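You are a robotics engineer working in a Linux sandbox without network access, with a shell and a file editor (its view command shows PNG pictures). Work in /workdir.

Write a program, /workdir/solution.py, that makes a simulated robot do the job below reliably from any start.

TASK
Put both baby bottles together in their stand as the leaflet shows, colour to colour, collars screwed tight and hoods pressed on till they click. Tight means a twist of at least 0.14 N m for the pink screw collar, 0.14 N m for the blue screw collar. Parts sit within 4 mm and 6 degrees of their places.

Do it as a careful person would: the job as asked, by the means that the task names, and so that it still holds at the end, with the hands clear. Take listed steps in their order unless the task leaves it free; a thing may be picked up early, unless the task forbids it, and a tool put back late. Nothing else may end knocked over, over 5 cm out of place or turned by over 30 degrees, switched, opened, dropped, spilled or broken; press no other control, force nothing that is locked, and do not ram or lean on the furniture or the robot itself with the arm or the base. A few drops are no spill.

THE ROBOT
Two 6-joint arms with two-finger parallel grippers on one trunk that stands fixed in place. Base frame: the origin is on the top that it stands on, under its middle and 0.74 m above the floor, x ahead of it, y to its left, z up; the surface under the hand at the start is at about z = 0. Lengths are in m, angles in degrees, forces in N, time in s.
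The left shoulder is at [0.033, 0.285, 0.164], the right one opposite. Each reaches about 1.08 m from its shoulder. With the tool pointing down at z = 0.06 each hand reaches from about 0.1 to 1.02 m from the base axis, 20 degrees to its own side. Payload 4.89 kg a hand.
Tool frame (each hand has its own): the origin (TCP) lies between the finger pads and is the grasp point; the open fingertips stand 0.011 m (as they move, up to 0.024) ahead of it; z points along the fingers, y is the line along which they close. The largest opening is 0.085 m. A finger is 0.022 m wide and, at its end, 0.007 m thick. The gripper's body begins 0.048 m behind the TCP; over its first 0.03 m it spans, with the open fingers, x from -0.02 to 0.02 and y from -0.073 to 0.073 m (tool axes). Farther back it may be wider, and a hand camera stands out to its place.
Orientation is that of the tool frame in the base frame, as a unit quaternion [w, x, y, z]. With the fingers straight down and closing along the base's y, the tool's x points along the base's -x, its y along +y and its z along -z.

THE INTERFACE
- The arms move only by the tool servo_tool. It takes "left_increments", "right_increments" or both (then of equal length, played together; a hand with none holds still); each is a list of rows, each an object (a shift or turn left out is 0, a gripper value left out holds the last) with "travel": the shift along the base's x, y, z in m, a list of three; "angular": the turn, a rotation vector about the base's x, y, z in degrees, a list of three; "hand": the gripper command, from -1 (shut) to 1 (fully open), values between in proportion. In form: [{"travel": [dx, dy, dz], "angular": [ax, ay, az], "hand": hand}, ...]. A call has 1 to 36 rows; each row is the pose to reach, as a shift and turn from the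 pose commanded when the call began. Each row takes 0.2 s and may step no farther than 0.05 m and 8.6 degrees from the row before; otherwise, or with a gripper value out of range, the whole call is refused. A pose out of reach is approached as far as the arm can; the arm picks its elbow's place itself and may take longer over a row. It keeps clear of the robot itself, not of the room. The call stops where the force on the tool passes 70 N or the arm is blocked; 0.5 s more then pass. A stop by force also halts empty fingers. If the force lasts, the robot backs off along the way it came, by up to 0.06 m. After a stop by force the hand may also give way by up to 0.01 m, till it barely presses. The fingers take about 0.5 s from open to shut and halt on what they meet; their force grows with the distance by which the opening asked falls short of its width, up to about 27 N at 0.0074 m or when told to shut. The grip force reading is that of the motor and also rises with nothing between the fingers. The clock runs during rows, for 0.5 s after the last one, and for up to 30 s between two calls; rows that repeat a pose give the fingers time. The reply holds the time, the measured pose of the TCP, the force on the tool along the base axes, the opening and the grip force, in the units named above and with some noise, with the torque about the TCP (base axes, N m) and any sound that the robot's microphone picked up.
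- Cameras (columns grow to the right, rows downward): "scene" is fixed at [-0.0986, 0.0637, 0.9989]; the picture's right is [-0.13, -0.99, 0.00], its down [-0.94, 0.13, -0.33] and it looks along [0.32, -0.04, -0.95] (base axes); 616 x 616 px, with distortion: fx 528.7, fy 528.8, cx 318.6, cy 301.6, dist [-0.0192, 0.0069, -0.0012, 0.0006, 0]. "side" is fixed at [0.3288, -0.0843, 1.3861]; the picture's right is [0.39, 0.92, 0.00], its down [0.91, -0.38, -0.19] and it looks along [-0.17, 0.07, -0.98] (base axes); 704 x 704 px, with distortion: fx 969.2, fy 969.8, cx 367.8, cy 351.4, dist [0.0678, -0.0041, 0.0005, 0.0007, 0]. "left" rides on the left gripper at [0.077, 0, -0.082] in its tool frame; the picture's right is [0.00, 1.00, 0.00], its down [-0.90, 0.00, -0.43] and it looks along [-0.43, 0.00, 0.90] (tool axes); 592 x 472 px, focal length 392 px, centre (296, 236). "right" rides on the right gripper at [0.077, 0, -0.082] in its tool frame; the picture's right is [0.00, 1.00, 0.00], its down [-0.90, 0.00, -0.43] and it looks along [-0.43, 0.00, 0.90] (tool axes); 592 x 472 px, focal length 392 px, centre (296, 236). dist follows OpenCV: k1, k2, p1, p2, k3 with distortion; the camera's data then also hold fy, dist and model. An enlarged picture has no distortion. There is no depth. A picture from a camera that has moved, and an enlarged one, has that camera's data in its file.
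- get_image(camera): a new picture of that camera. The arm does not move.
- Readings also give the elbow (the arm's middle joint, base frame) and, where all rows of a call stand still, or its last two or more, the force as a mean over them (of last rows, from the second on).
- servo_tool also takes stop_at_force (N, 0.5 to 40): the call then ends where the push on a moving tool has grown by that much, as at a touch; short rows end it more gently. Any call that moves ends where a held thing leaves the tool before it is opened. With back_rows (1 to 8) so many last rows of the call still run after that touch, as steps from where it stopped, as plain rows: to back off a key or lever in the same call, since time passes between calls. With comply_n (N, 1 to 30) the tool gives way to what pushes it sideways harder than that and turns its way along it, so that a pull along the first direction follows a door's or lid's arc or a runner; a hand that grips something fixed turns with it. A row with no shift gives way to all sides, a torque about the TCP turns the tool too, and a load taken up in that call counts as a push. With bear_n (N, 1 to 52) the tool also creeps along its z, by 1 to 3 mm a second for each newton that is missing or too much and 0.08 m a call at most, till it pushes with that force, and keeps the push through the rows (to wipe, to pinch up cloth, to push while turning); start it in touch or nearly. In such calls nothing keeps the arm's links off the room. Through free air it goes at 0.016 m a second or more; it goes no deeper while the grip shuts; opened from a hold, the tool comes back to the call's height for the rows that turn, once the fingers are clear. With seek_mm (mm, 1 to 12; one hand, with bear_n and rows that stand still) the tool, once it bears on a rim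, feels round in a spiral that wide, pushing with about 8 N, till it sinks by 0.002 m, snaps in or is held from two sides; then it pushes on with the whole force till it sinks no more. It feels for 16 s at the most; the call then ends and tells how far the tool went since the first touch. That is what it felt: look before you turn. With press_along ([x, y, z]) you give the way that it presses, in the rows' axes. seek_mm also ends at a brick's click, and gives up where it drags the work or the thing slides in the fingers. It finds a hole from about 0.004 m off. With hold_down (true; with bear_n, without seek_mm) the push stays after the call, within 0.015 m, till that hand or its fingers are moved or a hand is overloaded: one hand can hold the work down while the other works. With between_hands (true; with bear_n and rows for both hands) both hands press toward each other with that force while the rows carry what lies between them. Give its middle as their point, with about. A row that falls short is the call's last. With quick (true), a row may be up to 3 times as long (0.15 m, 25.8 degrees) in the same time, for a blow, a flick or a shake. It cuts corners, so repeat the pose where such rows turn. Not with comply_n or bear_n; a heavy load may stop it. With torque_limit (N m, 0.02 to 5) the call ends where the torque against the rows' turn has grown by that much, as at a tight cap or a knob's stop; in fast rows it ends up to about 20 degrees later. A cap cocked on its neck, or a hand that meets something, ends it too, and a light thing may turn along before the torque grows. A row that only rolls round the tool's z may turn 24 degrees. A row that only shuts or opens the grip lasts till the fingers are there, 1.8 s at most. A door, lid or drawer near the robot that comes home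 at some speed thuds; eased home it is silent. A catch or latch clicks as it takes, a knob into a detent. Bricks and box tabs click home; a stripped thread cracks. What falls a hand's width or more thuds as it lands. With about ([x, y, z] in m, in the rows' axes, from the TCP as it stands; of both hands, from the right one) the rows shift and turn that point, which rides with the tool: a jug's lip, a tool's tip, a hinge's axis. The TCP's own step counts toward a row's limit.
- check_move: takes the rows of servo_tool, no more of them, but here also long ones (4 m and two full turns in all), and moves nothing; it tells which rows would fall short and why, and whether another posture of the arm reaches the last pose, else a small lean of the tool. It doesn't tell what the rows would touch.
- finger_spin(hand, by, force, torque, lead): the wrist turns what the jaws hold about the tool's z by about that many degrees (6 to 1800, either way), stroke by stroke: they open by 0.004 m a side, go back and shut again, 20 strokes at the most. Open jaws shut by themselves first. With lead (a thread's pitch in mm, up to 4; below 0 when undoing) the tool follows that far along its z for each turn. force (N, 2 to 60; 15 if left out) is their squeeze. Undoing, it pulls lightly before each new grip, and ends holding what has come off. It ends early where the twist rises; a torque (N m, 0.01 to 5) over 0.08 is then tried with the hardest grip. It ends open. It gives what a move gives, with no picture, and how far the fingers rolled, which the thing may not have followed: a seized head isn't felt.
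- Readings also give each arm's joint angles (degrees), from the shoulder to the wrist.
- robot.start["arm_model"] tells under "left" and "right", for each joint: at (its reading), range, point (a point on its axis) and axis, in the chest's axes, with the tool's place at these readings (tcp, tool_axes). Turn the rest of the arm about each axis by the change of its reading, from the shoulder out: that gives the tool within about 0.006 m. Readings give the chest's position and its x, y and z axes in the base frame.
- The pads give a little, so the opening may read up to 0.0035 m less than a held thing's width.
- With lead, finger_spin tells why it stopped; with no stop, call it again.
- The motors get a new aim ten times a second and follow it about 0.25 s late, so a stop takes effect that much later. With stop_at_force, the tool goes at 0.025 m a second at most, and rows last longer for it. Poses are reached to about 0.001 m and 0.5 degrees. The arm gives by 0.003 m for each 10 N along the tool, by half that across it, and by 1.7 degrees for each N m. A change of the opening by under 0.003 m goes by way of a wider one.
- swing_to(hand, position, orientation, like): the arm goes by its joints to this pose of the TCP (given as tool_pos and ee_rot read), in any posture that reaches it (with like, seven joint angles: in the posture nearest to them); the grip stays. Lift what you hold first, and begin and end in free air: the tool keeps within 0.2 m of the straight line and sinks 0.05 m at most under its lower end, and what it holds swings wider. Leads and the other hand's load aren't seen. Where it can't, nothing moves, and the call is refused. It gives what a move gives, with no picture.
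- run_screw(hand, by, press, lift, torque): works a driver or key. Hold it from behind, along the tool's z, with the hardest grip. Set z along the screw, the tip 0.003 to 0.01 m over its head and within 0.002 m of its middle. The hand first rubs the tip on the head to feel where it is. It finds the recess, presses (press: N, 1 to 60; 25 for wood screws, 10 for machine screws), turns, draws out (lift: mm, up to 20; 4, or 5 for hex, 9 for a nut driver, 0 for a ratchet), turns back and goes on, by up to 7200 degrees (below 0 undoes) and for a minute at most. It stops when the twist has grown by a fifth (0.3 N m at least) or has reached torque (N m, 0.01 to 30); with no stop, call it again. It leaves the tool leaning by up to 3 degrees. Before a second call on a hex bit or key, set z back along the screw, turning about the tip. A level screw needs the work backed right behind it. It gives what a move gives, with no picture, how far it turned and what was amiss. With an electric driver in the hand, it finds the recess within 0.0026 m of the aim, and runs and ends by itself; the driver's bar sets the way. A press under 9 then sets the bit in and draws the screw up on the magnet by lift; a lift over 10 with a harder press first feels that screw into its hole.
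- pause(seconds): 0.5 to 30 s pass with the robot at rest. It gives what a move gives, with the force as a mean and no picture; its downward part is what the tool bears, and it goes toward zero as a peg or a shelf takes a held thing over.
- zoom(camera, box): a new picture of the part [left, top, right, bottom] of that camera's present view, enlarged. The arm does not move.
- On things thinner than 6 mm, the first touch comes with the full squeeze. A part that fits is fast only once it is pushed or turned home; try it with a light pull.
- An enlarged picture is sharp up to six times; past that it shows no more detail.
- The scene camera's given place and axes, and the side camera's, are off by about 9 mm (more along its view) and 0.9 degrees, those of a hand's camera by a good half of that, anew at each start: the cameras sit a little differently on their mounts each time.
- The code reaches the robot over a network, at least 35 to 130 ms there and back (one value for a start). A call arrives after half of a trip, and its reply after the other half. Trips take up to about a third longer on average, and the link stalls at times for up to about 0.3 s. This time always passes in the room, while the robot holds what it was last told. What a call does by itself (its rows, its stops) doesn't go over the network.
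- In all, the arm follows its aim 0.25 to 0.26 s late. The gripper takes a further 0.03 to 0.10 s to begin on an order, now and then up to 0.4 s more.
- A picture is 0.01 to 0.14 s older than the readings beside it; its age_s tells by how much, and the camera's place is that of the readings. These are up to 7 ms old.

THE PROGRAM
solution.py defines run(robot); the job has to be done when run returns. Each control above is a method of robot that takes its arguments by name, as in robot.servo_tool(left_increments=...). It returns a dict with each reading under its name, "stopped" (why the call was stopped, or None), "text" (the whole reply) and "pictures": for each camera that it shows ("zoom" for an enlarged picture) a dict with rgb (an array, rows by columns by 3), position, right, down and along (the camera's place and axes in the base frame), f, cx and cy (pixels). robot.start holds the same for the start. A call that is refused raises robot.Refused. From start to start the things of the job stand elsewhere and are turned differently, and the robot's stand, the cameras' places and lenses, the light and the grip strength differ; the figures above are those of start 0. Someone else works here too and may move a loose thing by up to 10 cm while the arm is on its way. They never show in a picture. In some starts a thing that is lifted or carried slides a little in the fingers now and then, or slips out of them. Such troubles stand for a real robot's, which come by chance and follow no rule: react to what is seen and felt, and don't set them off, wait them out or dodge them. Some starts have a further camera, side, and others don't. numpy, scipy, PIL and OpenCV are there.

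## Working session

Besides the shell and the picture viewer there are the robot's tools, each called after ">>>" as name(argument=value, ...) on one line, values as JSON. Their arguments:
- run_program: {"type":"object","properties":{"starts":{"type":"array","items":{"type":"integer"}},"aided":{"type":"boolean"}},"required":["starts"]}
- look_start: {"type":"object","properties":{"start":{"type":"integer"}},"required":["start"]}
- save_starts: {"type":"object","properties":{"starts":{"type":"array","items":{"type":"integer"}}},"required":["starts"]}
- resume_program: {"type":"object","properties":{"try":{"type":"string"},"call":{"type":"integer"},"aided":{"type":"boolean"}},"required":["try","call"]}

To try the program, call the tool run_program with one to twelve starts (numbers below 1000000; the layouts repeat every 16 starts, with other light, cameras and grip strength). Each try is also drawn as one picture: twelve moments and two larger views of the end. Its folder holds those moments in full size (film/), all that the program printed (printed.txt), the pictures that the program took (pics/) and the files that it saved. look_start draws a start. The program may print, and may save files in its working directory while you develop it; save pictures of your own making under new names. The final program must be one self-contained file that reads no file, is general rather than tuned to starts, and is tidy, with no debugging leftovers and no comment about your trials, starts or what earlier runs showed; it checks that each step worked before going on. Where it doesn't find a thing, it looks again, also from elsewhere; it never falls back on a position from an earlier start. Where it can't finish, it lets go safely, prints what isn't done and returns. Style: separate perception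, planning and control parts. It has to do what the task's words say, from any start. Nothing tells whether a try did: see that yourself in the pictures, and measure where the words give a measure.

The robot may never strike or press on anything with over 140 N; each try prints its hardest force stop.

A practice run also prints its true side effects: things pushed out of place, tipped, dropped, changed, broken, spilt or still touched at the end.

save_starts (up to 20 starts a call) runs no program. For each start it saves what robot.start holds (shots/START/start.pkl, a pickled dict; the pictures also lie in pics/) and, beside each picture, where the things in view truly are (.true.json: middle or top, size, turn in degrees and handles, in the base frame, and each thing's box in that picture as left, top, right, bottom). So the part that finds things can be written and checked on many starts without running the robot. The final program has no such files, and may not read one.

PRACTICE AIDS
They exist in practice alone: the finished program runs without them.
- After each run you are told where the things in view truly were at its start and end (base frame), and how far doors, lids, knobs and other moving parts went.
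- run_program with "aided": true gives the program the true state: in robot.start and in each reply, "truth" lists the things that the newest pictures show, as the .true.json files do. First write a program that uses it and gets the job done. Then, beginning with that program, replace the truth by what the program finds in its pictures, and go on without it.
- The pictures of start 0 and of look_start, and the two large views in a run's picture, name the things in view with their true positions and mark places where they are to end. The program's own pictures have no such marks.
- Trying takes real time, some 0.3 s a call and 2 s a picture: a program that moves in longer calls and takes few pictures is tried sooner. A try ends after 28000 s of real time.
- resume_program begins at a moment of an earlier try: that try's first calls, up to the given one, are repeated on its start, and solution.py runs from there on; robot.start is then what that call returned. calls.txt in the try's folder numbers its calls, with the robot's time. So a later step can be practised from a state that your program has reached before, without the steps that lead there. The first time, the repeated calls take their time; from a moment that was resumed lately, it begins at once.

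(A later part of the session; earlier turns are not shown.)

>>> run_program(starts=[64,65,66,67,68,69,70,71,72,73,74])

```text
start 64: the program ran to its end; ended at 664 s after 374 calls; force stops 0; side effects: none; picture: runs/024_start64/film.png
truly, at the start (base frame, m): bottle stand middle [0.138, -0.039, 0.018], turned -92.0 degrees; pink baby bottle middle [0.231, -0.214, 0.061], turned -66.0 degrees; green vent tube middle [0.267, 0.249, 0.058], turned -98.0 degrees; bottle teat middle [0.009, 0.212, 0.024], turned -121.0 degrees; blue baby bottle middle [0.259, 0.091, 0.061], turned -78.0 degrees; green vent tube middle [0.256, 0.174, 0.058], turned -98.0 degrees; bottle teat middle [0.085, 0.199, 0.024], turned -88.0 degrees; pink screw collar middle [0.1, 0.121, 0.013], turned -85.0 degrees; pink bottle hood middle [0.113, -0.205, 0.026], turned -116.0 degrees; blue screw collar middle [0.006, -0.166, 0.013], turned -107.0 degrees; blue bottle hood middle [0.329, -0.222, 0.026], turned -83.0 degrees; leaflet middle [0.439, 0.058, 0.133], turned -84.0 degrees; draining rack middle [0.261, 0.212, 0.039], turned -98.0 degrees
truly, at the end (base frame, m): bottle stand middle [0.138, -0.04, 0.018], turned -92.0 degrees; pink baby bottle middle [0.14, 0.018, 0.071], turned 96.0 degrees; green vent tube middle [0.136, -0.099, 0.106], turned -159.0 degrees; bottle teat middle [0.136, -0.099, 0.158], turned -36.0 degrees; blue baby bottle middle [0.136, -0.098, 0.071], turned -60.0 degrees; green vent tube middle [0.14, 0.017, 0.106], turned -128.0 degrees; bottle teat middle [0.141, 0.017, 0.158], turned -77.0 degrees; pink screw collar middle [0.14, 0.018, 0.132], turned -4.0 degrees; pink bottle hood middle [0.14, 0.018, 0.166], turned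 -166.0 degrees; blue screw collar middle [0.136, -0.098, 0.132], turned 152.0 degrees; blue bottle hood middle [0.136, -0.098, 0.166], turned -81.0 degrees; draining rack middle [0.261, 0.212, 0.039], turned -98.0 degrees; leaflet middle [0.439, 0.058, 0.133], turned -84.0 degrees

start 65: the program ran to its end; ended at 1185 s after 559 calls; force stops 0; side effects: none; picture: runs/024_start65/film.png
truly, at the start (base frame, m): bottle stand middle [0.158, -0.066, 0.018], turned -119.0 degrees; pink baby bottle middle [0.238, -0.247, 0.061], turned -64.0 degrees; green vent tube middle [0.298, 0.287, 0.058], turned -78.0 degrees; bottle teat middle [0.079, 0.304, 0.024], turned -76.0 degrees; blue baby bottle middle [0.2, 0.15, 0.061], turned -61.0 degrees; green vent tube middle [0.313, 0.212, 0.058], turned -78.0 degrees; bottle teat middle [0.151, 0.278, 0.024], turned -66.0 degrees; pink screw collar middle [0.106, 0.176, 0.013], turned -78.0 degrees; pink bottle hood middle [0.041, -0.246, 0.026], turned -80.0 degrees; blue screw collar middle [0.006, -0.125, 0.013], turned -117.0 degrees; blue bottle hood middle [0.211, -0.372, 0.026], turned -114.0 degrees; leaflet middle [0.438, -0.068, 0.133], turned -79.0 degrees; draining rack middle [0.305, 0.249, 0.039], turned -78.0 degrees
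truly, at the end (base frame, m): bottle stand middle [0.158, -0.066, 0.018], turned -119.0 degrees; pink baby bottle middle [0.186, -0.015, 0.071], turned -67.0 degrees; green vent tube middle [0.13, -0.116, 0.106], turned -150.0 degrees; bottle teat middle [0.129, -0.115, 0.158], turned 124.0 degrees; blue baby bottle middle [0.13, -0.115, 0.071], turned -69.0 degrees; green vent tube middle [0.185, -0.016, 0.106], turned -123.0 degrees; bottle teat middle [0.185, -0.016, 0.158], turned -41.0 degrees; pink screw collar middle [0.186, -0.015, 0.132], turned -107.0 degrees; pink bottle hood middle [0.186, -0.015, 0.165], turned -141.0 degrees; blue screw collar middle [0.13, -0.115, 0.132], turned 162.0 degrees; blue bottle hood middle [0.152, -0.494, 0.026], turned 155.0 degrees; draining rack middle [0.305, 0.249, 0.039], turned -78.0 degrees; leaflet middle [0.438, -0.068, 0.133], turned -79.0 degrees
Stopped: no way to grasp the pink hood. Not done: put the hood of the pink bottle in place; put the hood of the blue bottle in place, and the steps after that.

start 66: the program ran to its end; ended at 668 s after 359 calls; force stops 0; side effects: none; picture: runs/024_start66/film.png
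truly, at the start (base frame, m): bottle stand middle [0.157, -0.064, 0.018], turned -82.0 degrees; pink baby bottle middle [0.28, -0.186, 0.061], turned -111.0 degrees; green vent tube middle [0.304, 0.304, 0.058], turned -87.0 degrees; bottle teat middle [0.061, 0.227, 0.024], turned -127.0 degrees; blue baby bottle middle [0.219, 0.139, 0.061], turned -102.0 degrees; green vent tube middle [0.308, 0.228, 0.058], turned -87.0 degrees; bottle teat middle [0.208, 0.26, 0.024], turned -120.0 degrees; pink screw collar middle [0.035, 0.146, 0.013], turned -80.0 degrees; pink bottle hood middle [0.143, -0.233, 0.026], turned -96.0 degrees; blue screw collar middle [0.031, -0.165, 0.013], turned -122.0 degrees; blue bottle hood middle [0.172, -0.317, 0.026], turned -59.0 degrees; leaflet middle [0.453, -0.047, 0.133], turned -92.0 degrees; draining rack middle [0.306, 0.266, 0.039], turned -87.0 degrees
truly, at the end (base frame, m): bottle stand middle [0.156, -0.064, 0.018], turned -82.0 degrees; pink baby bottle middle [0.148, -0.008, 0.071], turned -123.0 degrees; green vent tube middle [0.166, -0.121, 0.106], turned -147.0 degrees; bottle teat middle [0.148, -0.009, 0.158], turned -88.0 degrees; blue baby bottle middle [0.166, -0.121, 0.071], turned -85.0 degrees; green vent tube middle [0.149, -0.008, 0.106], turned -138.0 degrees; bottle teat middle [0.166, -0.121, 0.158], turned -10.0 degrees; pink screw collar middle [0.148, -0.008, 0.132], turned -51.0 degrees; pink bottle hood middle [0.148, -0.008, 0.166], turned -96.0 degrees; blue screw collar middle [0.166, -0.121, 0.132], turned -32.0 degrees; blue bottle hood middle [0.166, -0.121, 0.166], turned -6.0 degrees; draining rack middle [0.306, 0.266, 0.039], turned -87.0 degrees

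start 67: the program ran to its end; ended at 666 s after 395 calls; force stops 0; side effects: none; picture: runs/024_start67/film.png
truly, at the start (base frame, m): bottle stand middle [0.19, -0.054, 0.018], turned -104.0 degrees; pink baby bottle middle [0.29, -0.265, 0.061], turned -93.0 degrees; green vent tube middle [0.231, 0.318, 0.058], turned -78.0 degrees; bottle teat middle [0.006, 0.288, 0.024], turned -111.0 degrees; blue baby bottle middle [0.138, 0.156, 0.061], turned -95.0 degrees; green vent tube middle [0.247, 0.243, 0.058], turned -78.0 degrees; bottle teat middle [0.11, 0.253, 0.024], turned -63.0 degrees; pink screw collar middle [0.003, 0.107, 0.013], turned -77.0 degrees; pink bottle hood middle [0.156, -0.228, 0.026], turned -120.0 degrees; blue screw collar middle [0.022, -0.104, 0.013], turned -57.0 degrees; blue bottle hood middle [0.22, -0.394, 0.026], turned -123.0 degrees; leaflet middle [0.469, -0.161, 0.133], turned -99.0 degrees; draining rack middle [0.239, 0.281, 0.039], turned -78.0 degrees
truly, at the end (base frame, m): bottle stand middle [0.19, -0.055, 0.018], turned -104.0 degrees; pink baby bottle middle [0.205, 0.002, 0.071], turned -46.0 degrees; green vent tube middle [0.176, -0.11, 0.106], turned -57.0 degrees; bottle teat middle [0.176, -0.111, 0.158], turned 115.0 degrees; blue baby bottle middle [0.176, -0.111, 0.071], turned -141.0 degrees; green vent tube middle [0.204, 0.001, 0.106], turned -122.0 degrees; bottle teat middle [0.204, 0.002, 0.158], turned 144.0 degrees; pink screw collar middle [0.205, 0.002, 0.132], turned -69.0 degrees; pink bottle hood middle [0.205, 0.002, 0.166], turned -130.0 degrees; blue screw collar middle [0.176, -0.111, 0.132], turned -72.0 degrees; blue bottle hood middle [0.176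, -0.111, 0.166], turned 167.0 degrees; leaflet middle [0.469, -0.161, 0.133], turned -99.0 degrees; draining rack middle [0.239, 0.281, 0.039], turned -78.0 degrees

start 68: the program ran to its end; ended at 671 s after 368 calls; force stops 0; side effects: none; picture: runs/024_start68/film.png
truly, at the start (base frame, m): bottle stand middle [0.165, -0.005, 0.018], turned -103.0 degrees; pink baby bottle middle [0.174, -0.209, 0.061], turned -52.0 degrees; green vent tube middle [0.244, 0.323, 0.058], turned -66.0 degrees; blue baby bottle middle [0.149, 0.177, 0.061], turned -99.0 degrees; green vent tube middle [0.275, 0.254, 0.058], turned -66.0 degrees; bottle teat middle [0.15, 0.309, 0.024], turned -108.0 degrees; pink screw collar middle [0.031, 0.158, 0.013], turned -97.0 degrees; pink bottle hood middle [0.172, -0.332, 0.026], turned -72.0 degrees; blue screw collar middle [0.061, -0.259, 0.013], turned -116.0 degrees; blue bottle hood middle [0.296, -0.31, 0.026], turned -93.0 degrees; leaflet middle [0.474, -0.153, 0.133], turned -84.0 degrees; draining rack middle [0.26, 0.288, 0.039], turned -66.0 degrees
truly, at the end (base frame, m): bottle stand middle [0.165, -0.005, 0.018], turned -103.0 degrees; pink baby bottle middle [0.178, 0.052, 0.071], turned 27.0 degrees; green vent tube middle [0.153, -0.06, 0.106], turned 172.0 degrees; bottle teat middle [0.153, -0.061, 0.158], turned -66.0 degrees; blue baby bottle middle [0.153, -0.061, 0.071], turned -110.0 degrees; green vent tube middle [0.178, 0.052, 0.106], turned -105.0 degrees; bottle teat middle [0.178, 0.053, 0.158], turned -59.0 degrees; pink screw collar middle [0.178, 0.052, 0.132], turned -76.0 degrees; pink bottle hood middle [0.178, 0.052, 0.166], turned -74.0 degrees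; blue screw collar middle [0.153, -0.061, 0.132], turned 33.0 degrees; blue bottle hood middle [0.153, -0.061, 0.166], turned -32.0 degrees; leaflet middle [0.474, -0.153, 0.133], turned -84.0 degrees; draining rack middle [0.26, 0.288, 0.039], turned -66.0 degrees

start 69: the program ran to its end; ended at 382 s after 167 calls; force stops 0; side effects: feed bottle blue is still touched; picture: runs/024_start69/film.png
truly, at the start (base frame, m): bottle stand middle [0.191, -0.016, 0.018], turned -87.0 degrees; pink baby bottle middle [0.218, -0.186, 0.061], turned -82.0 degrees; green vent tube middle [0.267, 0.253, 0.058], turned -96.0 degrees; bottle teat middle [0.123, 0.244, 0.024], turned -95.0 degrees; blue baby bottle middle [0.075, 0.128, 0.061], turned -66.0 degrees; green vent tube middle [0.259, 0.178, 0.058], turned -96.0 degrees; bottle teat middle [0.17, 0.319, 0.024], turned -92.0 degrees; pink screw collar middle [-0.013, 0.191, 0.013], turned -82.0 degrees; pink bottle hood middle [0.085, -0.222, 0.026], turned -62.0 degrees; blue screw collar middle [0.064, -0.127, 0.013], turned -99.0 degrees; blue bottle hood middle [0.253, -0.289, 0.026], turned -70.0 degrees; leaflet middle [0.446, 0.034, 0.133], turned -92.0 degrees; draining rack middle [0.263, 0.215, 0.039], turned -96.0 degrees
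truly, at the end (base frame, m): bottle stand middle [0.191, -0.016, 0.018], turned -87.0 degrees; pink baby bottle middle [0.188, 0.042, 0.071], turned -52.0 degrees; green vent tube middle [0.267, 0.253, 0.058], turned -96.0 degrees; bottle teat middle [0.123, 0.244, 0.024], turned -95.0 degrees; blue baby bottle middle [0.063, 0.087, 0.047], turned -47.0 degrees; green vent tube middle [0.259, 0.178, 0.058], turned -96.0 degrees; bottle teat middle [0.17, 0.319, 0.024], turned -92.0 degrees; pink screw collar middle [-0.013, 0.191, 0.013], turned -82.0 degrees; pink bottle hood middle [0.085, -0.222, 0.026], turned -62.0 degrees; blue screw collar middle [0.064, -0.127, 0.013], turned -99.0 degrees; blue bottle hood middle [0.253, -0.289, 0.026], turned -70.0 degrees; draining rack middle [0.263, 0.215, 0.039], turned -96.0 degrees
Stopped: no way to grasp the blue bottle. Not done: put the bottle of the blue bottle in place, and the steps after that.

start 70: the program ran to its end; ended at 691 s after 365 calls; force stops 0; side effects: none; picture: runs/024_start70/film.png
truly, at the start (base frame, m): bottle stand middle [0.178, -0.058, 0.018], turned -99.0 degrees; pink baby bottle middle [0.353, -0.211, 0.061], turned -103.0 degrees; green vent tube middle [0.303, 0.207, 0.058], turned -78.0 degrees; bottle teat middle [-0.005, 0.266, 0.024], turned -61.0 degrees; blue baby bottle middle [0.186, 0.184, 0.061], turned -129.0 degrees; green vent tube middle [0.318, 0.132, 0.058], turned -78.0 degrees; bottle teat middle [0.21, 0.276, 0.024], turned -105.0 degrees; pink screw collar middle [0.055, 0.099, 0.013], turned -111.0 degrees; pink bottle hood middle [0.098, -0.257, 0.026], turned -107.0 degrees; blue screw collar middle [0.031, -0.098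, 0.013], turned -101.0 degrees; blue bottle hood middle [0.248, -0.281, 0.026], turned -63.0 degrees; leaflet middle [0.478, 0.085, 0.133], turned -90.0 degrees; draining rack middle [0.311, 0.17, 0.039], turned -78.0 degrees
truly, at the end (base frame, m): bottle stand middle [0.179, -0.058, 0.018], turned -99.0 degrees; pink baby bottle middle [0.188, -0.002, 0.071], turned -65.0 degrees; green vent tube middle [0.17, -0.115, 0.106], turned -118.0 degrees; bottle teat middle [0.171, -0.115, 0.158], turned -17.0 degrees; blue baby bottle middle [0.17, -0.115, 0.071], turned -149.0 degrees; green vent tube middle [0.188, -0.003, 0.106], turned -111.0 degrees; bottle teat middle [0.188, -0.003, 0.158], turned -110.0 degrees; pink screw collar middle [0.188, -0.002, 0.132], turned -44.0 degrees; pink bottle hood middle [0.188, -0.002, 0.166], turned -98.0 degrees; blue screw collar middle [0.17, -0.115, 0.132], turned -121.0 degrees; blue bottle hood middle [0.17, -0.115, 0.166], turned -33.0 degrees; leaflet middle [0.478, 0.085, 0.133], turned -90.0 degrees; draining rack middle [0.311, 0.17, 0.039], turned -78.0 degrees

start 71: the program ran to its end; ended at 685 s after 396 calls; force stops 0; side effects: none; picture: runs/024_start71/film.png
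truly, at the start (base frame, m): bottle stand middle [0.153, -0.065, 0.018], turned -64.0 degrees; pink baby bottle middle [0.212, -0.239, 0.061], turned -118.0 degrees; green vent tube middle [0.228, 0.338, 0.058], turned -79.0 degrees; bottle teat middle [-0.008, 0.267, 0.024], turned -89.0 degrees; blue baby bottle middle [0.235, 0.142, 0.061], turned -68.0 degrees; green vent tube middle [0.243, 0.263, 0.058], turned -79.0 degrees; bottle teat middle [0.074, 0.208, 0.024], turned -68.0 degrees; pink screw collar middle [-0.007, 0.177, 0.013], turned -115.0 degrees; pink bottle hood middle [0.07, -0.242, 0.026], turned -110.0 degrees; blue screw collar middle [-0.006, -0.132, 0.013], turned -103.0 degrees; blue bottle hood middle [0.229, -0.366, 0.026], turned -112.0 degrees; leaflet middle [0.405, -0.076, 0.133], turned -90.0 degrees
truly, at the end (base frame, m): bottle stand middle [0.154, -0.065, 0.018], turned -64.0 degrees; pink baby bottle middle [0.128, -0.013, 0.071], turned 82.0 degrees; green vent tube middle [0.18, -0.118, 0.106], turned -53.0 degrees; bottle teat middle [0.18, -0.118, 0.158], turned 18.0 degrees; blue baby bottle middle [0.18, -0.118, 0.071], turned -65.0 degrees; green vent tube middle [0.129, -0.013, 0.106], turned -89.0 degrees; bottle teat middle [0.129, -0.014, 0.158], turned -58.0 degrees; pink screw collar middle [0.128, -0.013, 0.132], turned -56.0 degrees; pink bottle hood middle [0.128, -0.013, 0.166], turned -170.0 degrees; blue screw collar middle [0.18, -0.118, 0.132], turned -99.0 degrees; blue bottle hood middle [0.18, -0.118, 0.166], turned -151.0 degrees; draining rack middle [0.235, 0.3, 0.039], turned -79.0 degrees; leaflet middle [0.405, -0.076, 0.133], turned -90.0 degrees

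start 72: the program ran to its end; ended at 654 s after 369 calls; force stops 0; side effects: none; picture: runs/024_start72/film.png
truly, at the start (base frame, m): bottle stand middle [0.201, -0.061, 0.018], turned -90.0 degrees; pink baby bottle middle [0.266, -0.248, 0.061], turned -95.0 degrees; green vent tube middle [0.276, 0.181, 0.058], turned -70.0 degrees; bottle teat middle [-0.016, 0.268, 0.024], turned -66.0 degrees; blue baby bottle middle [0.098, 0.079, 0.061], turned -111.0 degrees; green vent tube middle [0.302, 0.11, 0.058], turned -70.0 degrees; bottle teat middle [0.164, 0.303, 0.024], turned -76.0 degrees; pink screw collar middle [0.118, 0.17, 0.013], turned -95.0 degrees; pink bottle hood middle [0.156, -0.316, 0.026], turned -89.0 degrees; blue screw collar middle [0.019, -0.262, 0.013], turned -84.0 degrees; blue bottle hood middle [0.387, -0.249, 0.026], turned -90.0 degrees; leaflet middle [0.482, 0.055, 0.133], turned -84.0 degrees; draining rack middle [0.289, 0.145, 0.039], turned -70.0 degrees
truly, at the end (base frame, m): bottle stand middle [0.201, -0.06, 0.018], turned -90.0 degrees; pink baby bottle middle [0.2, -0.003, 0.071], turned -77.0 degrees; green vent tube middle [0.202, -0.117, 0.106], turned -120.0 degrees; bottle teat middle [0.203, -0.118, 0.158], turned 35.0 degrees; blue baby bottle middle [0.202, -0.118, 0.071], turned -93.0 degrees; green vent tube middle [0.201, -0.003, 0.106], turned -93.0 degrees; bottle teat middle [0.2, -0.004, 0.158], turned 122.0 degrees; pink screw collar middle [0.2, -0.003, 0.132], turned -97.0 degrees; pink bottle hood middle [0.2, -0.003, 0.166], turned 102.0 degrees; blue screw collar middle [0.202, -0.118, 0.132], turned 46.0 degrees; blue bottle hood middle [0.202, -0.118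, 0.166], turned -59.0 degrees; draining rack middle [0.289, 0.145, 0.039], turned -70.0 degrees; leaflet middle [0.482, 0.055, 0.133], turned -84.0 degrees

start 73: the program ran to its end; ended at 668 s after 371 calls; force stops 0; side effects: none; picture: runs/024_start73/film.png
truly, at the start (base frame, m): bottle stand middle [0.121, 0.024, 0.018], turned -91.0 degrees; pink baby bottle middle [0.268, -0.138, 0.061], turned -66.0 degrees; green vent tube middle [0.239, 0.263, 0.058], turned -76.0 degrees; bottle teat middle [0.045, 0.2, 0.024], turned -80.0 degrees; blue baby bottle middle [0.141, 0.196, 0.061], turned -57.0 degrees; green vent tube middle [0.258, 0.19, 0.058], turned -76.0 degrees; bottle teat middle [0.027, 0.27, 0.024], turned -103.0 degrees; pink screw collar middle [-0.054, 0.103, 0.013], turned -121.0 degrees; pink bottle hood middle [0.176, -0.193, 0.026], turned -79.0 degrees; blue screw collar middle [-0.025, -0.128, 0.013], turned -70.0 degrees; blue bottle hood middle [0.34, -0.279, 0.026], turned -74.0 degrees; leaflet middle [0.448, 0.052, 0.133], turned -88.0 degrees; draining rack middle [0.249, 0.227, 0.039], turned -76.0 degrees
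truly, at the end (base frame, m): bottle stand middle [0.12, 0.023, 0.018], turned -91.0 degrees; pink baby bottle middle [0.121, 0.08, 0.071], turned -29.0 degrees; green vent tube middle [0.12, -0.034, 0.106], turned -120.0 degrees; bottle teat middle [0.121, 0.08, 0.158], turned -51.0 degrees; blue baby bottle middle [0.119, -0.034, 0.071], turned -130.0 degrees; green vent tube middle [0.122, 0.08, 0.106], turned -118.0 degrees; bottle teat middle [0.12, -0.034, 0.158], turned -27.0 degrees; pink screw collar middle [0.121, 0.08, 0.132], turned -165.0 degrees; pink bottle hood middle [0.121, 0.08, 0.166], turned 161.0 degrees; blue screw collar middle [0.119, -0.034, 0.132], turned 28.0 degrees; blue bottle hood middle [0.119, -0.034, 0.166], turned -14.0 degrees; draining rack middle [0.249, 0.227, 0.039], turned -76.0 degrees

start 74: the program ran to its end; ended at 700 s after 388 calls; force stops 0; side effects: none; picture: runs/024_start74/film.png
truly, at the start (base frame, m): bottle stand middle [0.141, -0.061, 0.018], turned -108.0 degrees; pink baby bottle middle [0.337, -0.155, 0.061], turned -91.0 degrees; green vent tube middle [0.306, 0.274, 0.058], turned -110.0 degrees; bottle teat middle [0.017, 0.224, 0.024], turned -69.0 degrees; blue baby bottle middle [0.279, 0.06, 0.061], turned -54.0 degrees; green vent tube middle [0.28, 0.203, 0.058], turned -110.0 degrees; bottle teat middle [0.149, 0.214, 0.024], turned -116.0 degrees; pink screw collar middle [0.158, 0.116, 0.013], turned -124.0 degrees; pink bottle hood middle [0.158, -0.237, 0.026], turned -77.0 degrees; blue screw collar middle [0.004, -0.248, 0.013], turned -103.0 degrees; blue bottle hood middle [0.247, -0.396, 0.026], turned -84.0 degrees; leaflet middle [0.491, -0.032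, 0.133], turned -91.0 degrees; draining rack middle [0.293, 0.239, 0.039], turned -110.0 degrees
truly, at the end (base frame, m): bottle stand middle [0.14, -0.062, 0.018], turned -108.0 degrees; pink baby bottle middle [0.157, -0.006, 0.071], turned -94.0 degrees; green vent tube middle [0.124, -0.117, 0.106], turned 178.0 degrees; bottle teat middle [0.123, -0.117, 0.158], turned -1.0 degrees; blue baby bottle middle [0.123, -0.117, 0.071], turned -96.0 degrees; green vent tube middle [0.157, -0.007, 0.106], turned -154.0 degrees; bottle teat middle [0.157, -0.007, 0.158], turned -110.0 degrees; pink screw collar middle [0.157, -0.006, 0.132], turned -58.0 degrees; pink bottle hood middle [0.157, -0.006, 0.166], turned -86.0 degrees; blue screw collar middle [0.123, -0.117, 0.132], turned -176.0 degrees; blue bottle hood middle [0.123, -0.117, 0.166], turned -65.0 degrees; draining rack middle [0.293, 0.239, 0.039], turned -110.0 degrees
```

```bash
cd /workdir && ls runs/024_start65 runs/024_start69 && ls runs/024_start65/pics | wc -l && cat runs/024_start65/printed.txt runs/024_start69/printed.txt; wc -l runs/024_start6[59]/calls.txt
```

```text
runs/024_start65:
calls.txt
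film
film.png
pics
printed.txt
solution.py

runs/024_start69:
calls.txt
film
film.png
pics
printed.txt
solution.py
270
Stopped: no way to grasp the pink hood. Not done: put the hood of the pink bottle in place; put the hood of the blue bottle in place, and the steps after that.
Stopped: no way to grasp the blue bottle. Not done: put the bottle of the blue bottle in place, and the steps after that.
  559 runs/024_start65/calls.txt
  167 runs/024_start69/calls.txt
  726 total
```

View /workdir/runs/024_start65/film.png

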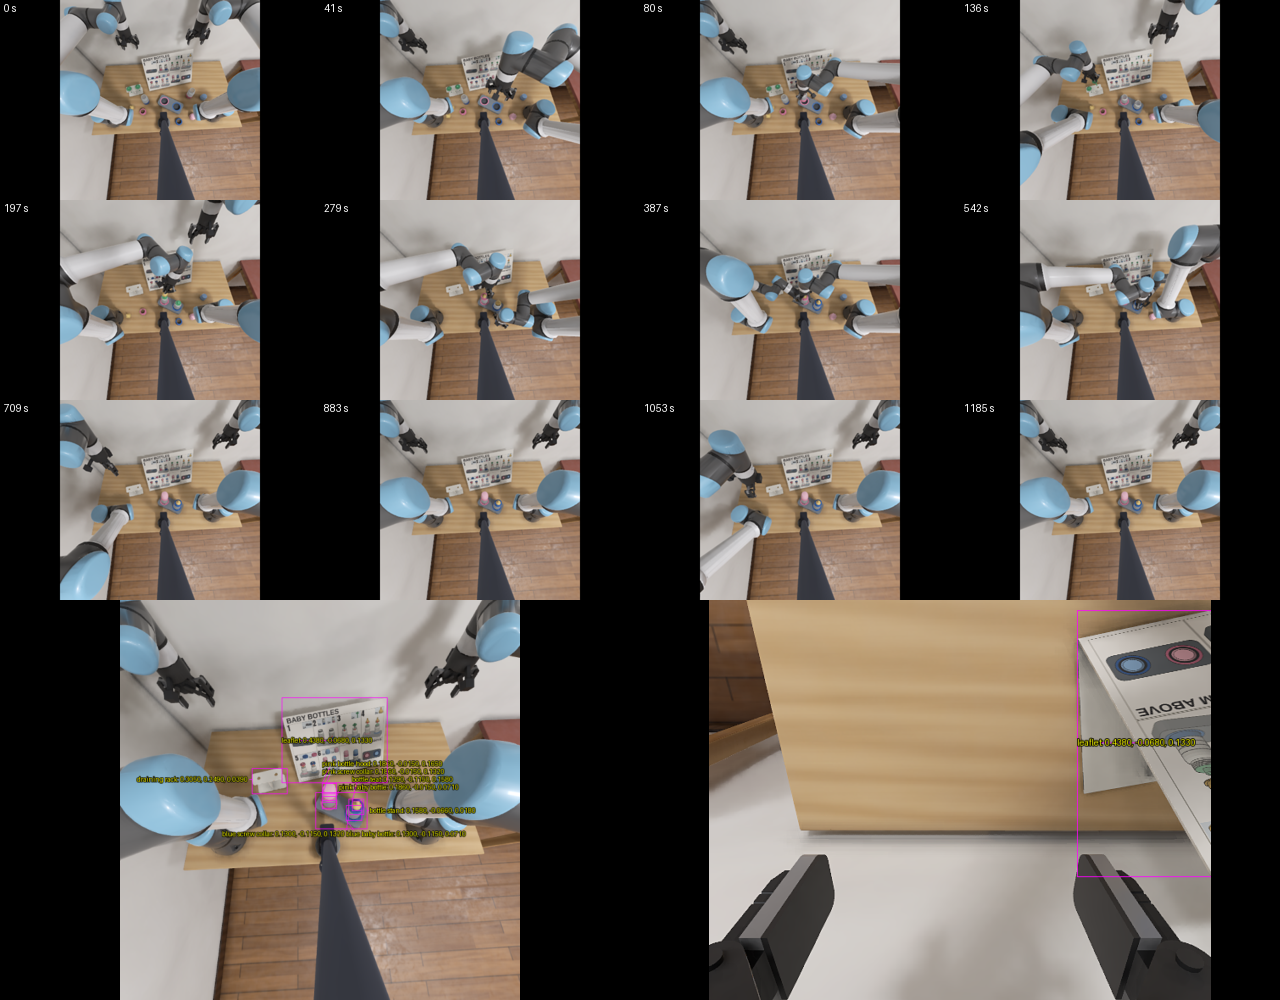

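View /workdir/runs/024_start69/film.png

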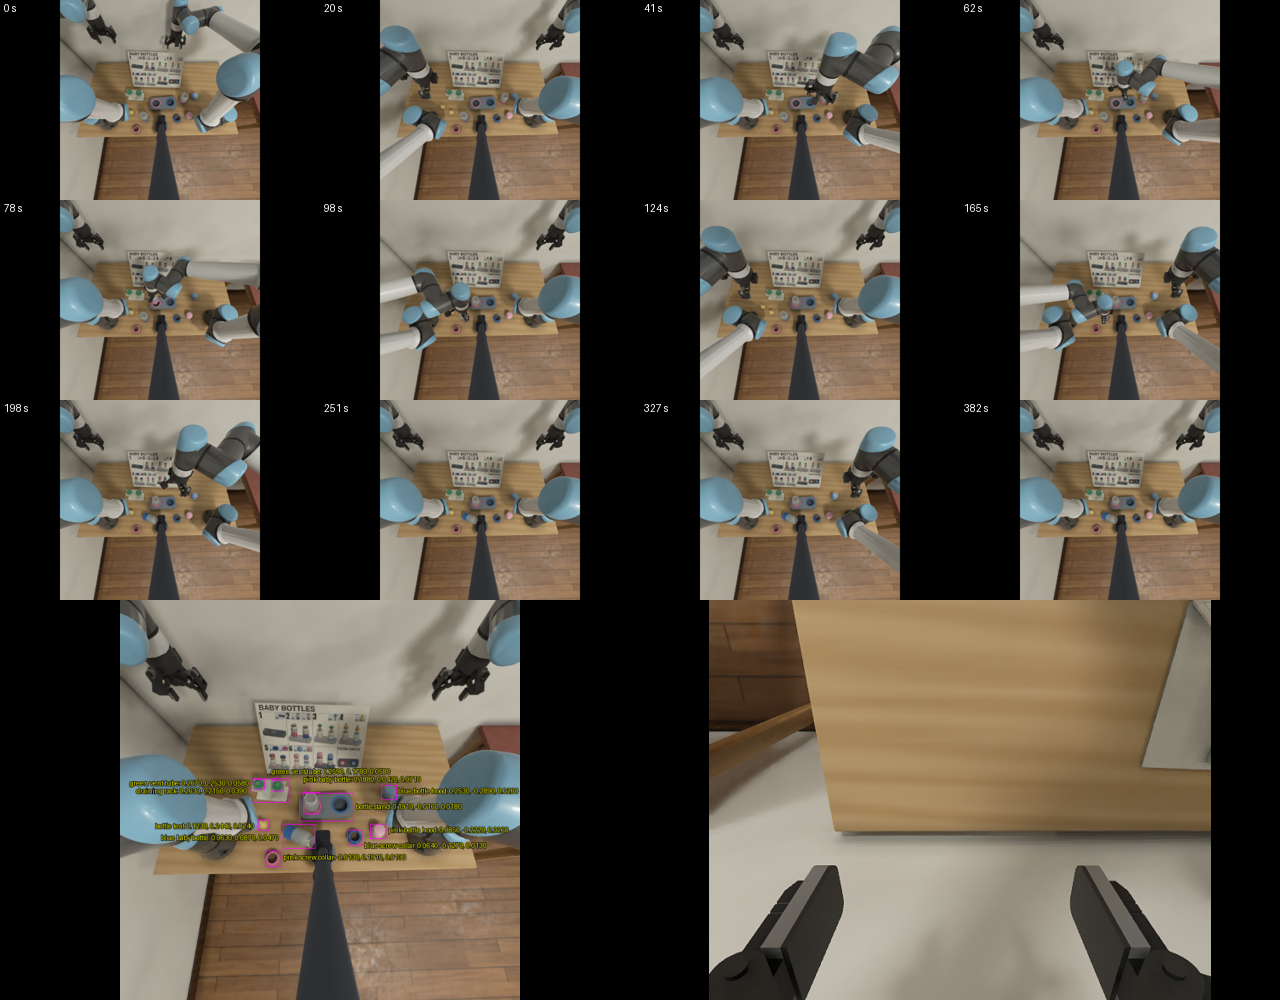

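```bash
cd /workdir && sed -n 55,110p runs/024_start69/calls.txt | cut -c1-230; ls runs/024_start69/pics | head -80 | tr '\n' ' '
```

```text
55 102.9 s servo_tool
56 104.6 s servo_tool
57 105.5 s servo_tool
58 107.7 s servo_tool
59 108.8 s servo_tool
60 110.0 s servo_tool
61 110.9 s servo_tool
62 112.2 s servo_tool
63 113.2 s servo_tool
64 117.5 s servo_tool
65 117.6 s get_image
66 119.3 s servo_tool
67 119.4 s get_image
68 123.8 s servo_tool
69 123.8 s get_image
70 124.8 s servo_tool
71 128.3 s servo_tool
72 132.1 s servo_tool
73 132.1 s get_image
74 133.9 s servo_tool
75 133.9 s get_image
76 138.3 s servo_tool
77 138.3 s get_image
78 155.4 s servo_tool
79 159.6 s servo_tool
80 159.6 s get_image
81 160.8 s servo_tool
82 160.8 s get_image
83 164.8 s servo_tool
84 166.4 s servo_tool
85 167.4 s servo_tool
86 169.7 s servo_tool
87 170.7 s servo_tool
88 171.8 s servo_tool
89 172.8 s servo_tool
90 174.3 s servo_tool
91 177.9 s servo_tool
92 183.0 s servo_tool
93 183.1 s get_image
94 184.8 s servo_tool
95 184.9 s get_image
96 189.2 s servo_tool
97 189.3 s get_image
98 190.2 s servo_tool
99 193.8 s servo_tool
100 197.5 s servo_tool
101 197.6 s get_image
102 199.3 s servo_tool
103 199.4 s get_image
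104 203.7 s servo_tool
105 203.8 s get_image
106 222.2 s servo_tool
107 226.6 s servo_tool
108 226.6 s get_image
109 227.6 s servo_tool
110 228.7 s servo_tool
000_left.json 000_left.png 000_right.json 000_right.png 000_scene.json 000_scene.png 000_side.json 000_side.png 010_left.json 010_left.png 012_left.json 012_left.png 015_left.json 015_left.png 017_left.json 017_left.png 021_left.json 021_left.png 026_right.json 026_right.png 029_right.json 029_right.png 031_right.json 031_right.png 034_right.json 034_right.png 038_right.json 038_right.png 042_right.json 042_right.png 045_right.json 045_right.png 051_right.json 051_right.png 054_right.json 054_right.png 061_right.json 061_right.png 067_left.json 067_left.png 069_left.json 069_left.png 083_left.json 083_left.png 085_left.json 085_left.png 088_left.json 088_left.png 093_right.json 093_right.png 095_right.json 095_right.png 097_right.json 097_right.png 101_left.json 101_left.png 103_left.json 103_left.png 116_left.json 116_left.png 119_left.json 119_left.png 121_left.json 121_left.png 126_right.json 126_right.png 128_right.json 128_right.png 130_right.json 130_right.png 134_left.json 134_left.png 142_left.json 142_left.png 144_left.json 144_left.png 146_left.json 146_left.png 151_right.json 151_right.png 
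```

```bash
cd /workdir && sed -n 335,420p runs/024_start65/calls.txt | cut -c1-200
```

```text
335 635.2 s servo_tool
336 636.4 s servo_tool
337 642.2 s servo_tool
338 643.2 s servo_tool
339 644.8 s servo_tool
340 646.6 s servo_tool
341 647.8 s servo_tool
342 649.4 s servo_tool
343 651.0 s servo_tool
344 652.4 s servo_tool
345 657.5 s servo_tool
346 658.9 s servo_tool
347 660.5 s servo_tool
348 660.6 s get_image
349 661.6 s servo_tool
350 662.8 s servo_tool
351 663.8 s servo_tool
352 667.8 s servo_tool
353 671.7 s servo_tool
354 671.8 s get_image
355 673.6 s servo_tool
356 673.7 s get_image
357 678.1 s servo_tool
358 678.2 s get_image
359 679.2 s servo_tool
360 682.8 s servo_tool
361 686.6 s servo_tool
362 686.7 s get_image
363 688.6 s servo_tool
364 688.7 s get_image
365 693.1 s servo_tool
366 693.2 s get_image
367 700.2 s servo_tool
368 703.8 s servo_tool
369 706.6 s servo_tool
370 706.7 s get_image
371 709.0 s servo_tool
372 709.0 s get_image
373 712.7 s servo_tool
374 712.8 s get_image
375 713.8 s servo_tool
376 718.4 s servo_tool
377 721.2 s servo_tool
378 721.3 s get_image
379 723.5 s servo_tool
380 723.6 s get_image
381 727.3 s servo_tool
382 727.4 s get_image
383 744.4 s servo_tool
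384 749.2 s servo_tool
385 749.3 s get_image
386 750.3 s servo_tool
387 751.6 s servo_tool
388 752.6 s servo_tool
389 757.2 s servo_tool
390 760.6 s servo_tool
391 763.8 s servo_tool
392 763.9 s get_image
393 765.8 s servo_tool
394 765.9 s get_image
395 770.3 s servo_tool
396 770.4 s get_image
397 771.4 s servo_tool
398 775.0 s servo_tool
399 778.9 s servo_tool
400 779.0 s get_image
401 780.9 s servo_tool
402 781.0 s get_image
403 785.4 s servo_tool
404 785.5 s get_image
405 793.9 s servo_tool
406 797.5 s servo_tool
407 800.4 s servo_tool
408 800.5 s get_image
409 802.7 s servo_tool
410 802.8 s get_image
411 806.4 s servo_tool
412 806.5 s get_image
413 807.5 s servo_tool
414 812.1 s servo_tool
415 815.0 s servo_tool
416 815.0 s get_image
417 817.1 s servo_tool
418 817.2 s get_image
419 820.8 s servo_tool
420 820.9 s get_image
```

```bash
cd /workdir && cat src/a_head.py src/b_kin.py src/b2_parts.py
```

```text
"""Assemble two baby bottles in their stand: bottle, vent tube, teat, screw collar, hood."""
import itertools
from dataclasses import dataclass, field, replace
from functools import partial

import cv2
import numpy as np
from scipy import ndimage
from scipy.optimize import least_squares, linear_sum_assignment
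from scipy.spatial.transform import Rotation

# ======================================================================================
# Geometry of the robot
# ======================================================================================
UP = np.array([0.0, 0.0, 1.0])
TOOL_DOWN = np.diag([-1.0, 1.0, -1.0])
SIDES = ("left", "right")
MIRROR = {"left": np.array([1.0, 1.0, 1.0]), "right": np.array([1.0, -1.0, 1.0])}
SHOULDER = np.array([0.06, 0.42, 0.164])
UPPER_ARM, FOREARM, WRIST_ASIDE, WRIST_AHEAD, WRIST_TO_TCP = 0.425, 0.392, 0.134, 0.1, 0.242
JOINT_LOW = np.radians([-165, -90, 8, -60, 15, -170])
JOINT_HIGH = np.radians([165, 107, 160, 268, 165, 170])
MAX_OPENING = 0.085


def other(side):
    return SIDES[1 - SIDES.index(side)]


def turn(axis, angle):
    """Rotation matrices about one base axis (0, 1 or 2); angle in radians, of any shape."""
    angle = np.asarray(angle, float)
    i, j = (axis + 1) % 3, (axis + 2) % 3
    m = np.zeros(angle.shape + (3, 3))
    m[..., axis, axis] = 1
    m[..., i, i] = m[..., j, j] = np.cos(angle)
    m[..., j, i] = np.sin(angle)
    m[..., i, j] = -np.sin(angle)
    return m


def tool_rotation(yaw, lean=0.0):
    """Tool pointing down, turned by yaw; a positive lean tips the wrist away from its camera."""
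    return turn(2, yaw) @ turn(1, lean) @ TOOL_DOWN


def rotation_vector(matrix):
    return Rotation.from_matrix(matrix).as_rotvec()


def forward(side, q):
    """Places of an arm's joints and its tool pose for joint angles q (..., 6)."""
    q = np.asarray(q, float)
    pan = turn(2, -q[..., 0])
    ahead, aside = pan[..., :, 0], pan[..., :, 1]

    def link(angle):
        return np.sin(angle)[..., None] * ahead + np.cos(angle)[..., None] * UP

    pitch = q[..., 1] + q[..., 2] - q[..., 3]
    rot = pan @ turn(1, pitch) @ turn(0, q[..., 4] - np.pi / 2) @ turn(2, q[..., 5]) @ TOOL_DOWN
    elbow = SHOULDER + UPPER_ARM * link(q[..., 1])
    wrist = elbow + FOREARM * link(q[..., 1] + q[..., 2])
    bend = wrist - WRIST_ASIDE * aside
    hand = bend + WRIST_AHEAD * link(pitch + np.pi / 2)
    m = MIRROR[side]
    places = dict(shoulder=SHOULDER + 0 * aside, aside=aside, elbow=elbow, wrist=wrist, bend=bend,
                  hand=hand, tcp=hand + WRIST_TO_TCP * rot[..., :, 2])
    places = {name: value * m for name, value in places.items()}
    places["rot"] = rot * np.outer(m, m)
    return places


def inverse(side, position, rot):
    """Joint angles (elbow up, wrist unflipped) for tool poses; NaN where out of reach."""
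    m = MIRROR[side]
    rot = rot * np.outer(m, m)
    hand = position * m - WRIST_TO_TCP * rot[..., :, 2] - SHOULDER
    with np.errstate(invalid="ignore"):
        radius = np.hypot(hand[..., 0], hand[..., 1])
        pan = -np.arctan2(hand[..., 1], hand[..., 0]) - np.arcsin(WRIST_ASIDE / radius)
        local = turn(2, pan) @ rot @ TOOL_DOWN
        pitch = np.arctan2(local[..., 0, 2], local[..., 2, 2])
        roll = -np.arcsin(np.clip(local[..., 1, 2], -1, 1))
        spin = np.arctan2(local[..., 1, 0], local[..., 1, 1])
        out = np.sqrt(radius ** 2 - WRIST_ASIDE ** 2) - WRIST_AHEAD * np.cos(pitch)
        high = hand[..., 2] + WRIST_AHEAD * np.sin(pitch)
        elbow = np.arccos((out ** 2 + high ** 2 - UPPER_ARM ** 2 - FOREARM ** 2) / (2 * UPPER_ARM * FOREARM))
        lift = np.arctan2(out, high) - np.arctan2(FOREARM * np.sin(elbow), UPPER_ARM + FOREARM * np.cos(elbow))
        q = np.stack([pan, lift, elbow, lift + elbow - pitch, roll + np.pi / 2, spin], -1)
        within = np.all((q >= JOINT_LOW) & (q <= JOINT_HIGH), -1)
    return np.where(within[..., None], q, np.nan)


def arm_capsules(places):
    """The arm as capsules (start, end, radius); the first four are its base and upper arm."""
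    s, a, e, w, b, h = (places[k] for k in ("shoulder", "aside", "elbow", "wrist", "bend", "hand"))
    z = places["rot"][..., :, 2]
    return [(s - 0.17 * UP, s, 0.066),
            (s, s - 0.158 * a, 0.063),
            (s - 0.138 * a, e - 0.138 * a, 0.054),
            (e - 0.158 * a, e - 0.015 * a, 0.062),
            (e - 0.007 * a, w - 0.007 * a, 0.043),
            (w + 0.015 * a, b, 0.044),
            (b - 0.25 * (h - b), h, 0.044),
            (h - 0.025 * z, h + 0.14 * z, 0.041)]


def finger_reach(opening):
    """How far the fingertips stand ahead of the TCP at this opening."""
    return 0.024 - 0.013 * (opening / MAX_OPENING) ** 2.5


def gripper_spheres(opening):
    """Rows of x, y, z, radius in the tool frame that cover fingers, linkage and camera."""
    half, tip = opening / 2, finger_reach(opening)
    knuckle = 0.045 + 0.2 * opening
    spheres = [(0.0, 0.0, -0.075, 0.033), (0.06, 0.0, -0.105, 0.012), (0.089, 0.0, -0.098, 0.021),
               (-0.042, 0.0, -0.085, 0.019), (-0.042, 0.0, -0.11, 0.019)]
    for sy, sx in itertools.product((-1, 1), repeat=2):
        spheres += [(0.006 * sx, sy * (half + 0.004), tip - 0.005, 0.0055),
                    (0.005 * sx, sy * (half + 0.006), tip - 0.017, 0.008),
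                    (0.005 * sx, sy * (half + 0.007), tip - 0.031, 0.009),
                    (0.007 * sx, sy * (half + 0.02), tip - 0.047, 0.012),
                    (0.007 * sx, sy * (half + 0.02 + knuckle) / 2, tip - 0.066, 0.014),
                    (0.007 * sx, sy * knuckle, -0.07, 0.014),
                    (0.007 * sx, sy * 0.03, -0.07, 0.016)]
    return np.array(spheres)


# ======================================================================================
# The things of the job
# ======================================================================================
@dataclass(frozen=True)
class Shape:
    """A body of revolution; heights count from its foot."""
    bulk: tuple        # cylinders (radius, bottom, top) that contain it
    width: float       # what the fingers read when they hold it
    floor: float       # the fingers stay above this height
    bite: float        # how far from the fingertips its axis crosses the pads
    rests: float       # height of its foot where it waits
    seat: float        # height of its foot once it is put on
    engage: float      # how far it slides down over what is beneath it
    slant: float = 0   # the tilt, in degrees, at which it may be let go to settle on its foot

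    @property
    def height(self):
        return self.bulk[-1][2]

    @property
    def radius(self):
        return max(radius for radius, _, _ in self.bulk)


SHAPES = {
    "bottle": Shape(((0.029, 0.0, 0.106), (0.0235, 0.106, 0.122)), 0.058, 0.068, 0.016, 0.0, 0.010, 0.026),
    "vent": Shape(((0.004, 0.0, 0.062), (0.022, 0.062, 0.070), (0.009, 0.070, 0.084)),
                  0.0166, 0.0715, 0.006, 0.016, 0.064, 0.068),
    "teat": Shape(((0.022, 0.0, 0.003), (0.018, 0.003, 0.024), (0.008, 0.024, 0.047)),
                  0.0128, 0.029, 0.006, 0.0, 0.134, 0.016),
    "collar": Shape(((0.028, 0.0, 0.026),), 0.056, 0.003, 0.010, 0.0, 0.127, 0.054),
    "hood": Shape(((0.0275, 0.0, 0.051),), 0.055, 0.004, 0.012, 0.0, 0.140, 0.041),
}
# For standing up what has fallen over. A lying teat's nipple is too low for the fingers: they take its flange.
FALLEN_SHAPES = {**SHAPES,
                 "teat": replace(SHAPES["teat"], width=0.044, floor=-0.006, bite=0.008, slant=35),
                 "collar": replace(SHAPES["collar"], floor=0.001, slant=35),
                 "hood": replace(SHAPES["hood"], floor=0.01, slant=20)}
ORDER = ("bottle", "vent", "teat", "collar", "hood")
COLOURS = ("pink", "blue")
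OWN_COLOUR = {"vent": "green", "teat": "yellow"}
STAND_HALF = np.array([0.108, 0.05, 0.018])
STAND_TOP, WELL_SPACING = 0.036, 0.116
RACK_HALF, RACK_TOP, RACK_SPACING = np.array([0.066, 0.036, 0.039]), 0.078, 0.076
LEAFLET_WIDTH, LEAFLET_DEPTH, LEAFLET_HEIGHT = 0.42, 0.146, 0.265


@dataclass(eq=False)
class Part:
    kind: str
    colour: str
    foot: np.ndarray
    axis: np.ndarray = field(default_factory=UP.copy)
    well: str = None
    fallen: bool = False

    @property
    def shape(self):
        return (FALLEN_SHAPES if self.fallen else SHAPES)[self.kind]

    @property
    def middle(self):
        return self.foot + self.shape.height / 2 * self.axis

    @property
    def name(self):
        return f"{self.colour} {self.kind}"

    @property
    def in_rack(self):
        return self.kind == "vent" and not (self.well or self.fallen) and abs(self.foot[2] - self.shape.rests) < 0.002

    def solids(self):
        return [cylinder(self.foot + bottom * self.axis, radius, top - bottom, self.axis)
                for radius, bottom, top in self.shape.bulk]


@dataclass
class World:
    """Where things were last seen. Rack and leaflet are given as (x, y, yaw)."""
    wells: dict = field(default_factory=dict)
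    parts: list = field(default_factory=list)
    rack: np.ndarray = None
    leaflet: np.ndarray = None

    def stack(self, colour):
        return sorted((part for part in self.parts if part.well == colour), key=lambda part: ORDER.index(part.kind))

    def has(self, kind, colour):
        return any(part.kind == kind for part in self.stack(colour))

    def loose(self, kind, colour):
        """The parts of this kind that could still go on the bottle of this colour."""
        return [part for part in self.parts
                if part.well is None and (part.kind, part.colour) == (kind, OWN_COLOUR.get(kind, colour))]

    def move_stand(self, wells):
        for part in self.parts:
            if part.well:
                part.foot = part.foot + wells[part.well] - self.wells[part.well]
        self.wells = wells

    def rack_holes(self):
        x, y, yaw = self.rack
        return np.array([x, y, 0.0]) + np.outer((-0.5, 0.5), RACK_SPACING * turn(2, yaw)[:, 0])

    def move_rack(self, vents):
        """Place the rack by the vent tubes that hang in it."""
        if len(vents) == 2:
            first, second = (vent.foot[:2] for vent in vents)
            self.rack = np.array([*(first + second) / 2, np.arctan2(*(second - first)[::-1])])
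        elif vents and self.rack is not None:
            self.rack[:2] += min(vents[0].foot - self.rack_holes(), key=np.linalg.norm)[:2]

    def solids(self, without=()):
        solids = [solid for part in self.parts if part not in without for solid in part.solids()]
        if self.wells:
            x, y, yaw = stand_pose(self.wells)
            solids.append(box(np.array([x, y, STAND_HALF[2]]), STAND_HALF, turn(2, yaw)))
        if self.rack is not None:
            solids.append(box(np.array([*self.rack[:2], RACK_HALF[2] - 0.007]), RACK_HALF, turn(2, self.rack[2])))
        if self.leaflet is not None:
            solids.append(leaflet_solid(self.leaflet))
        return solids
```

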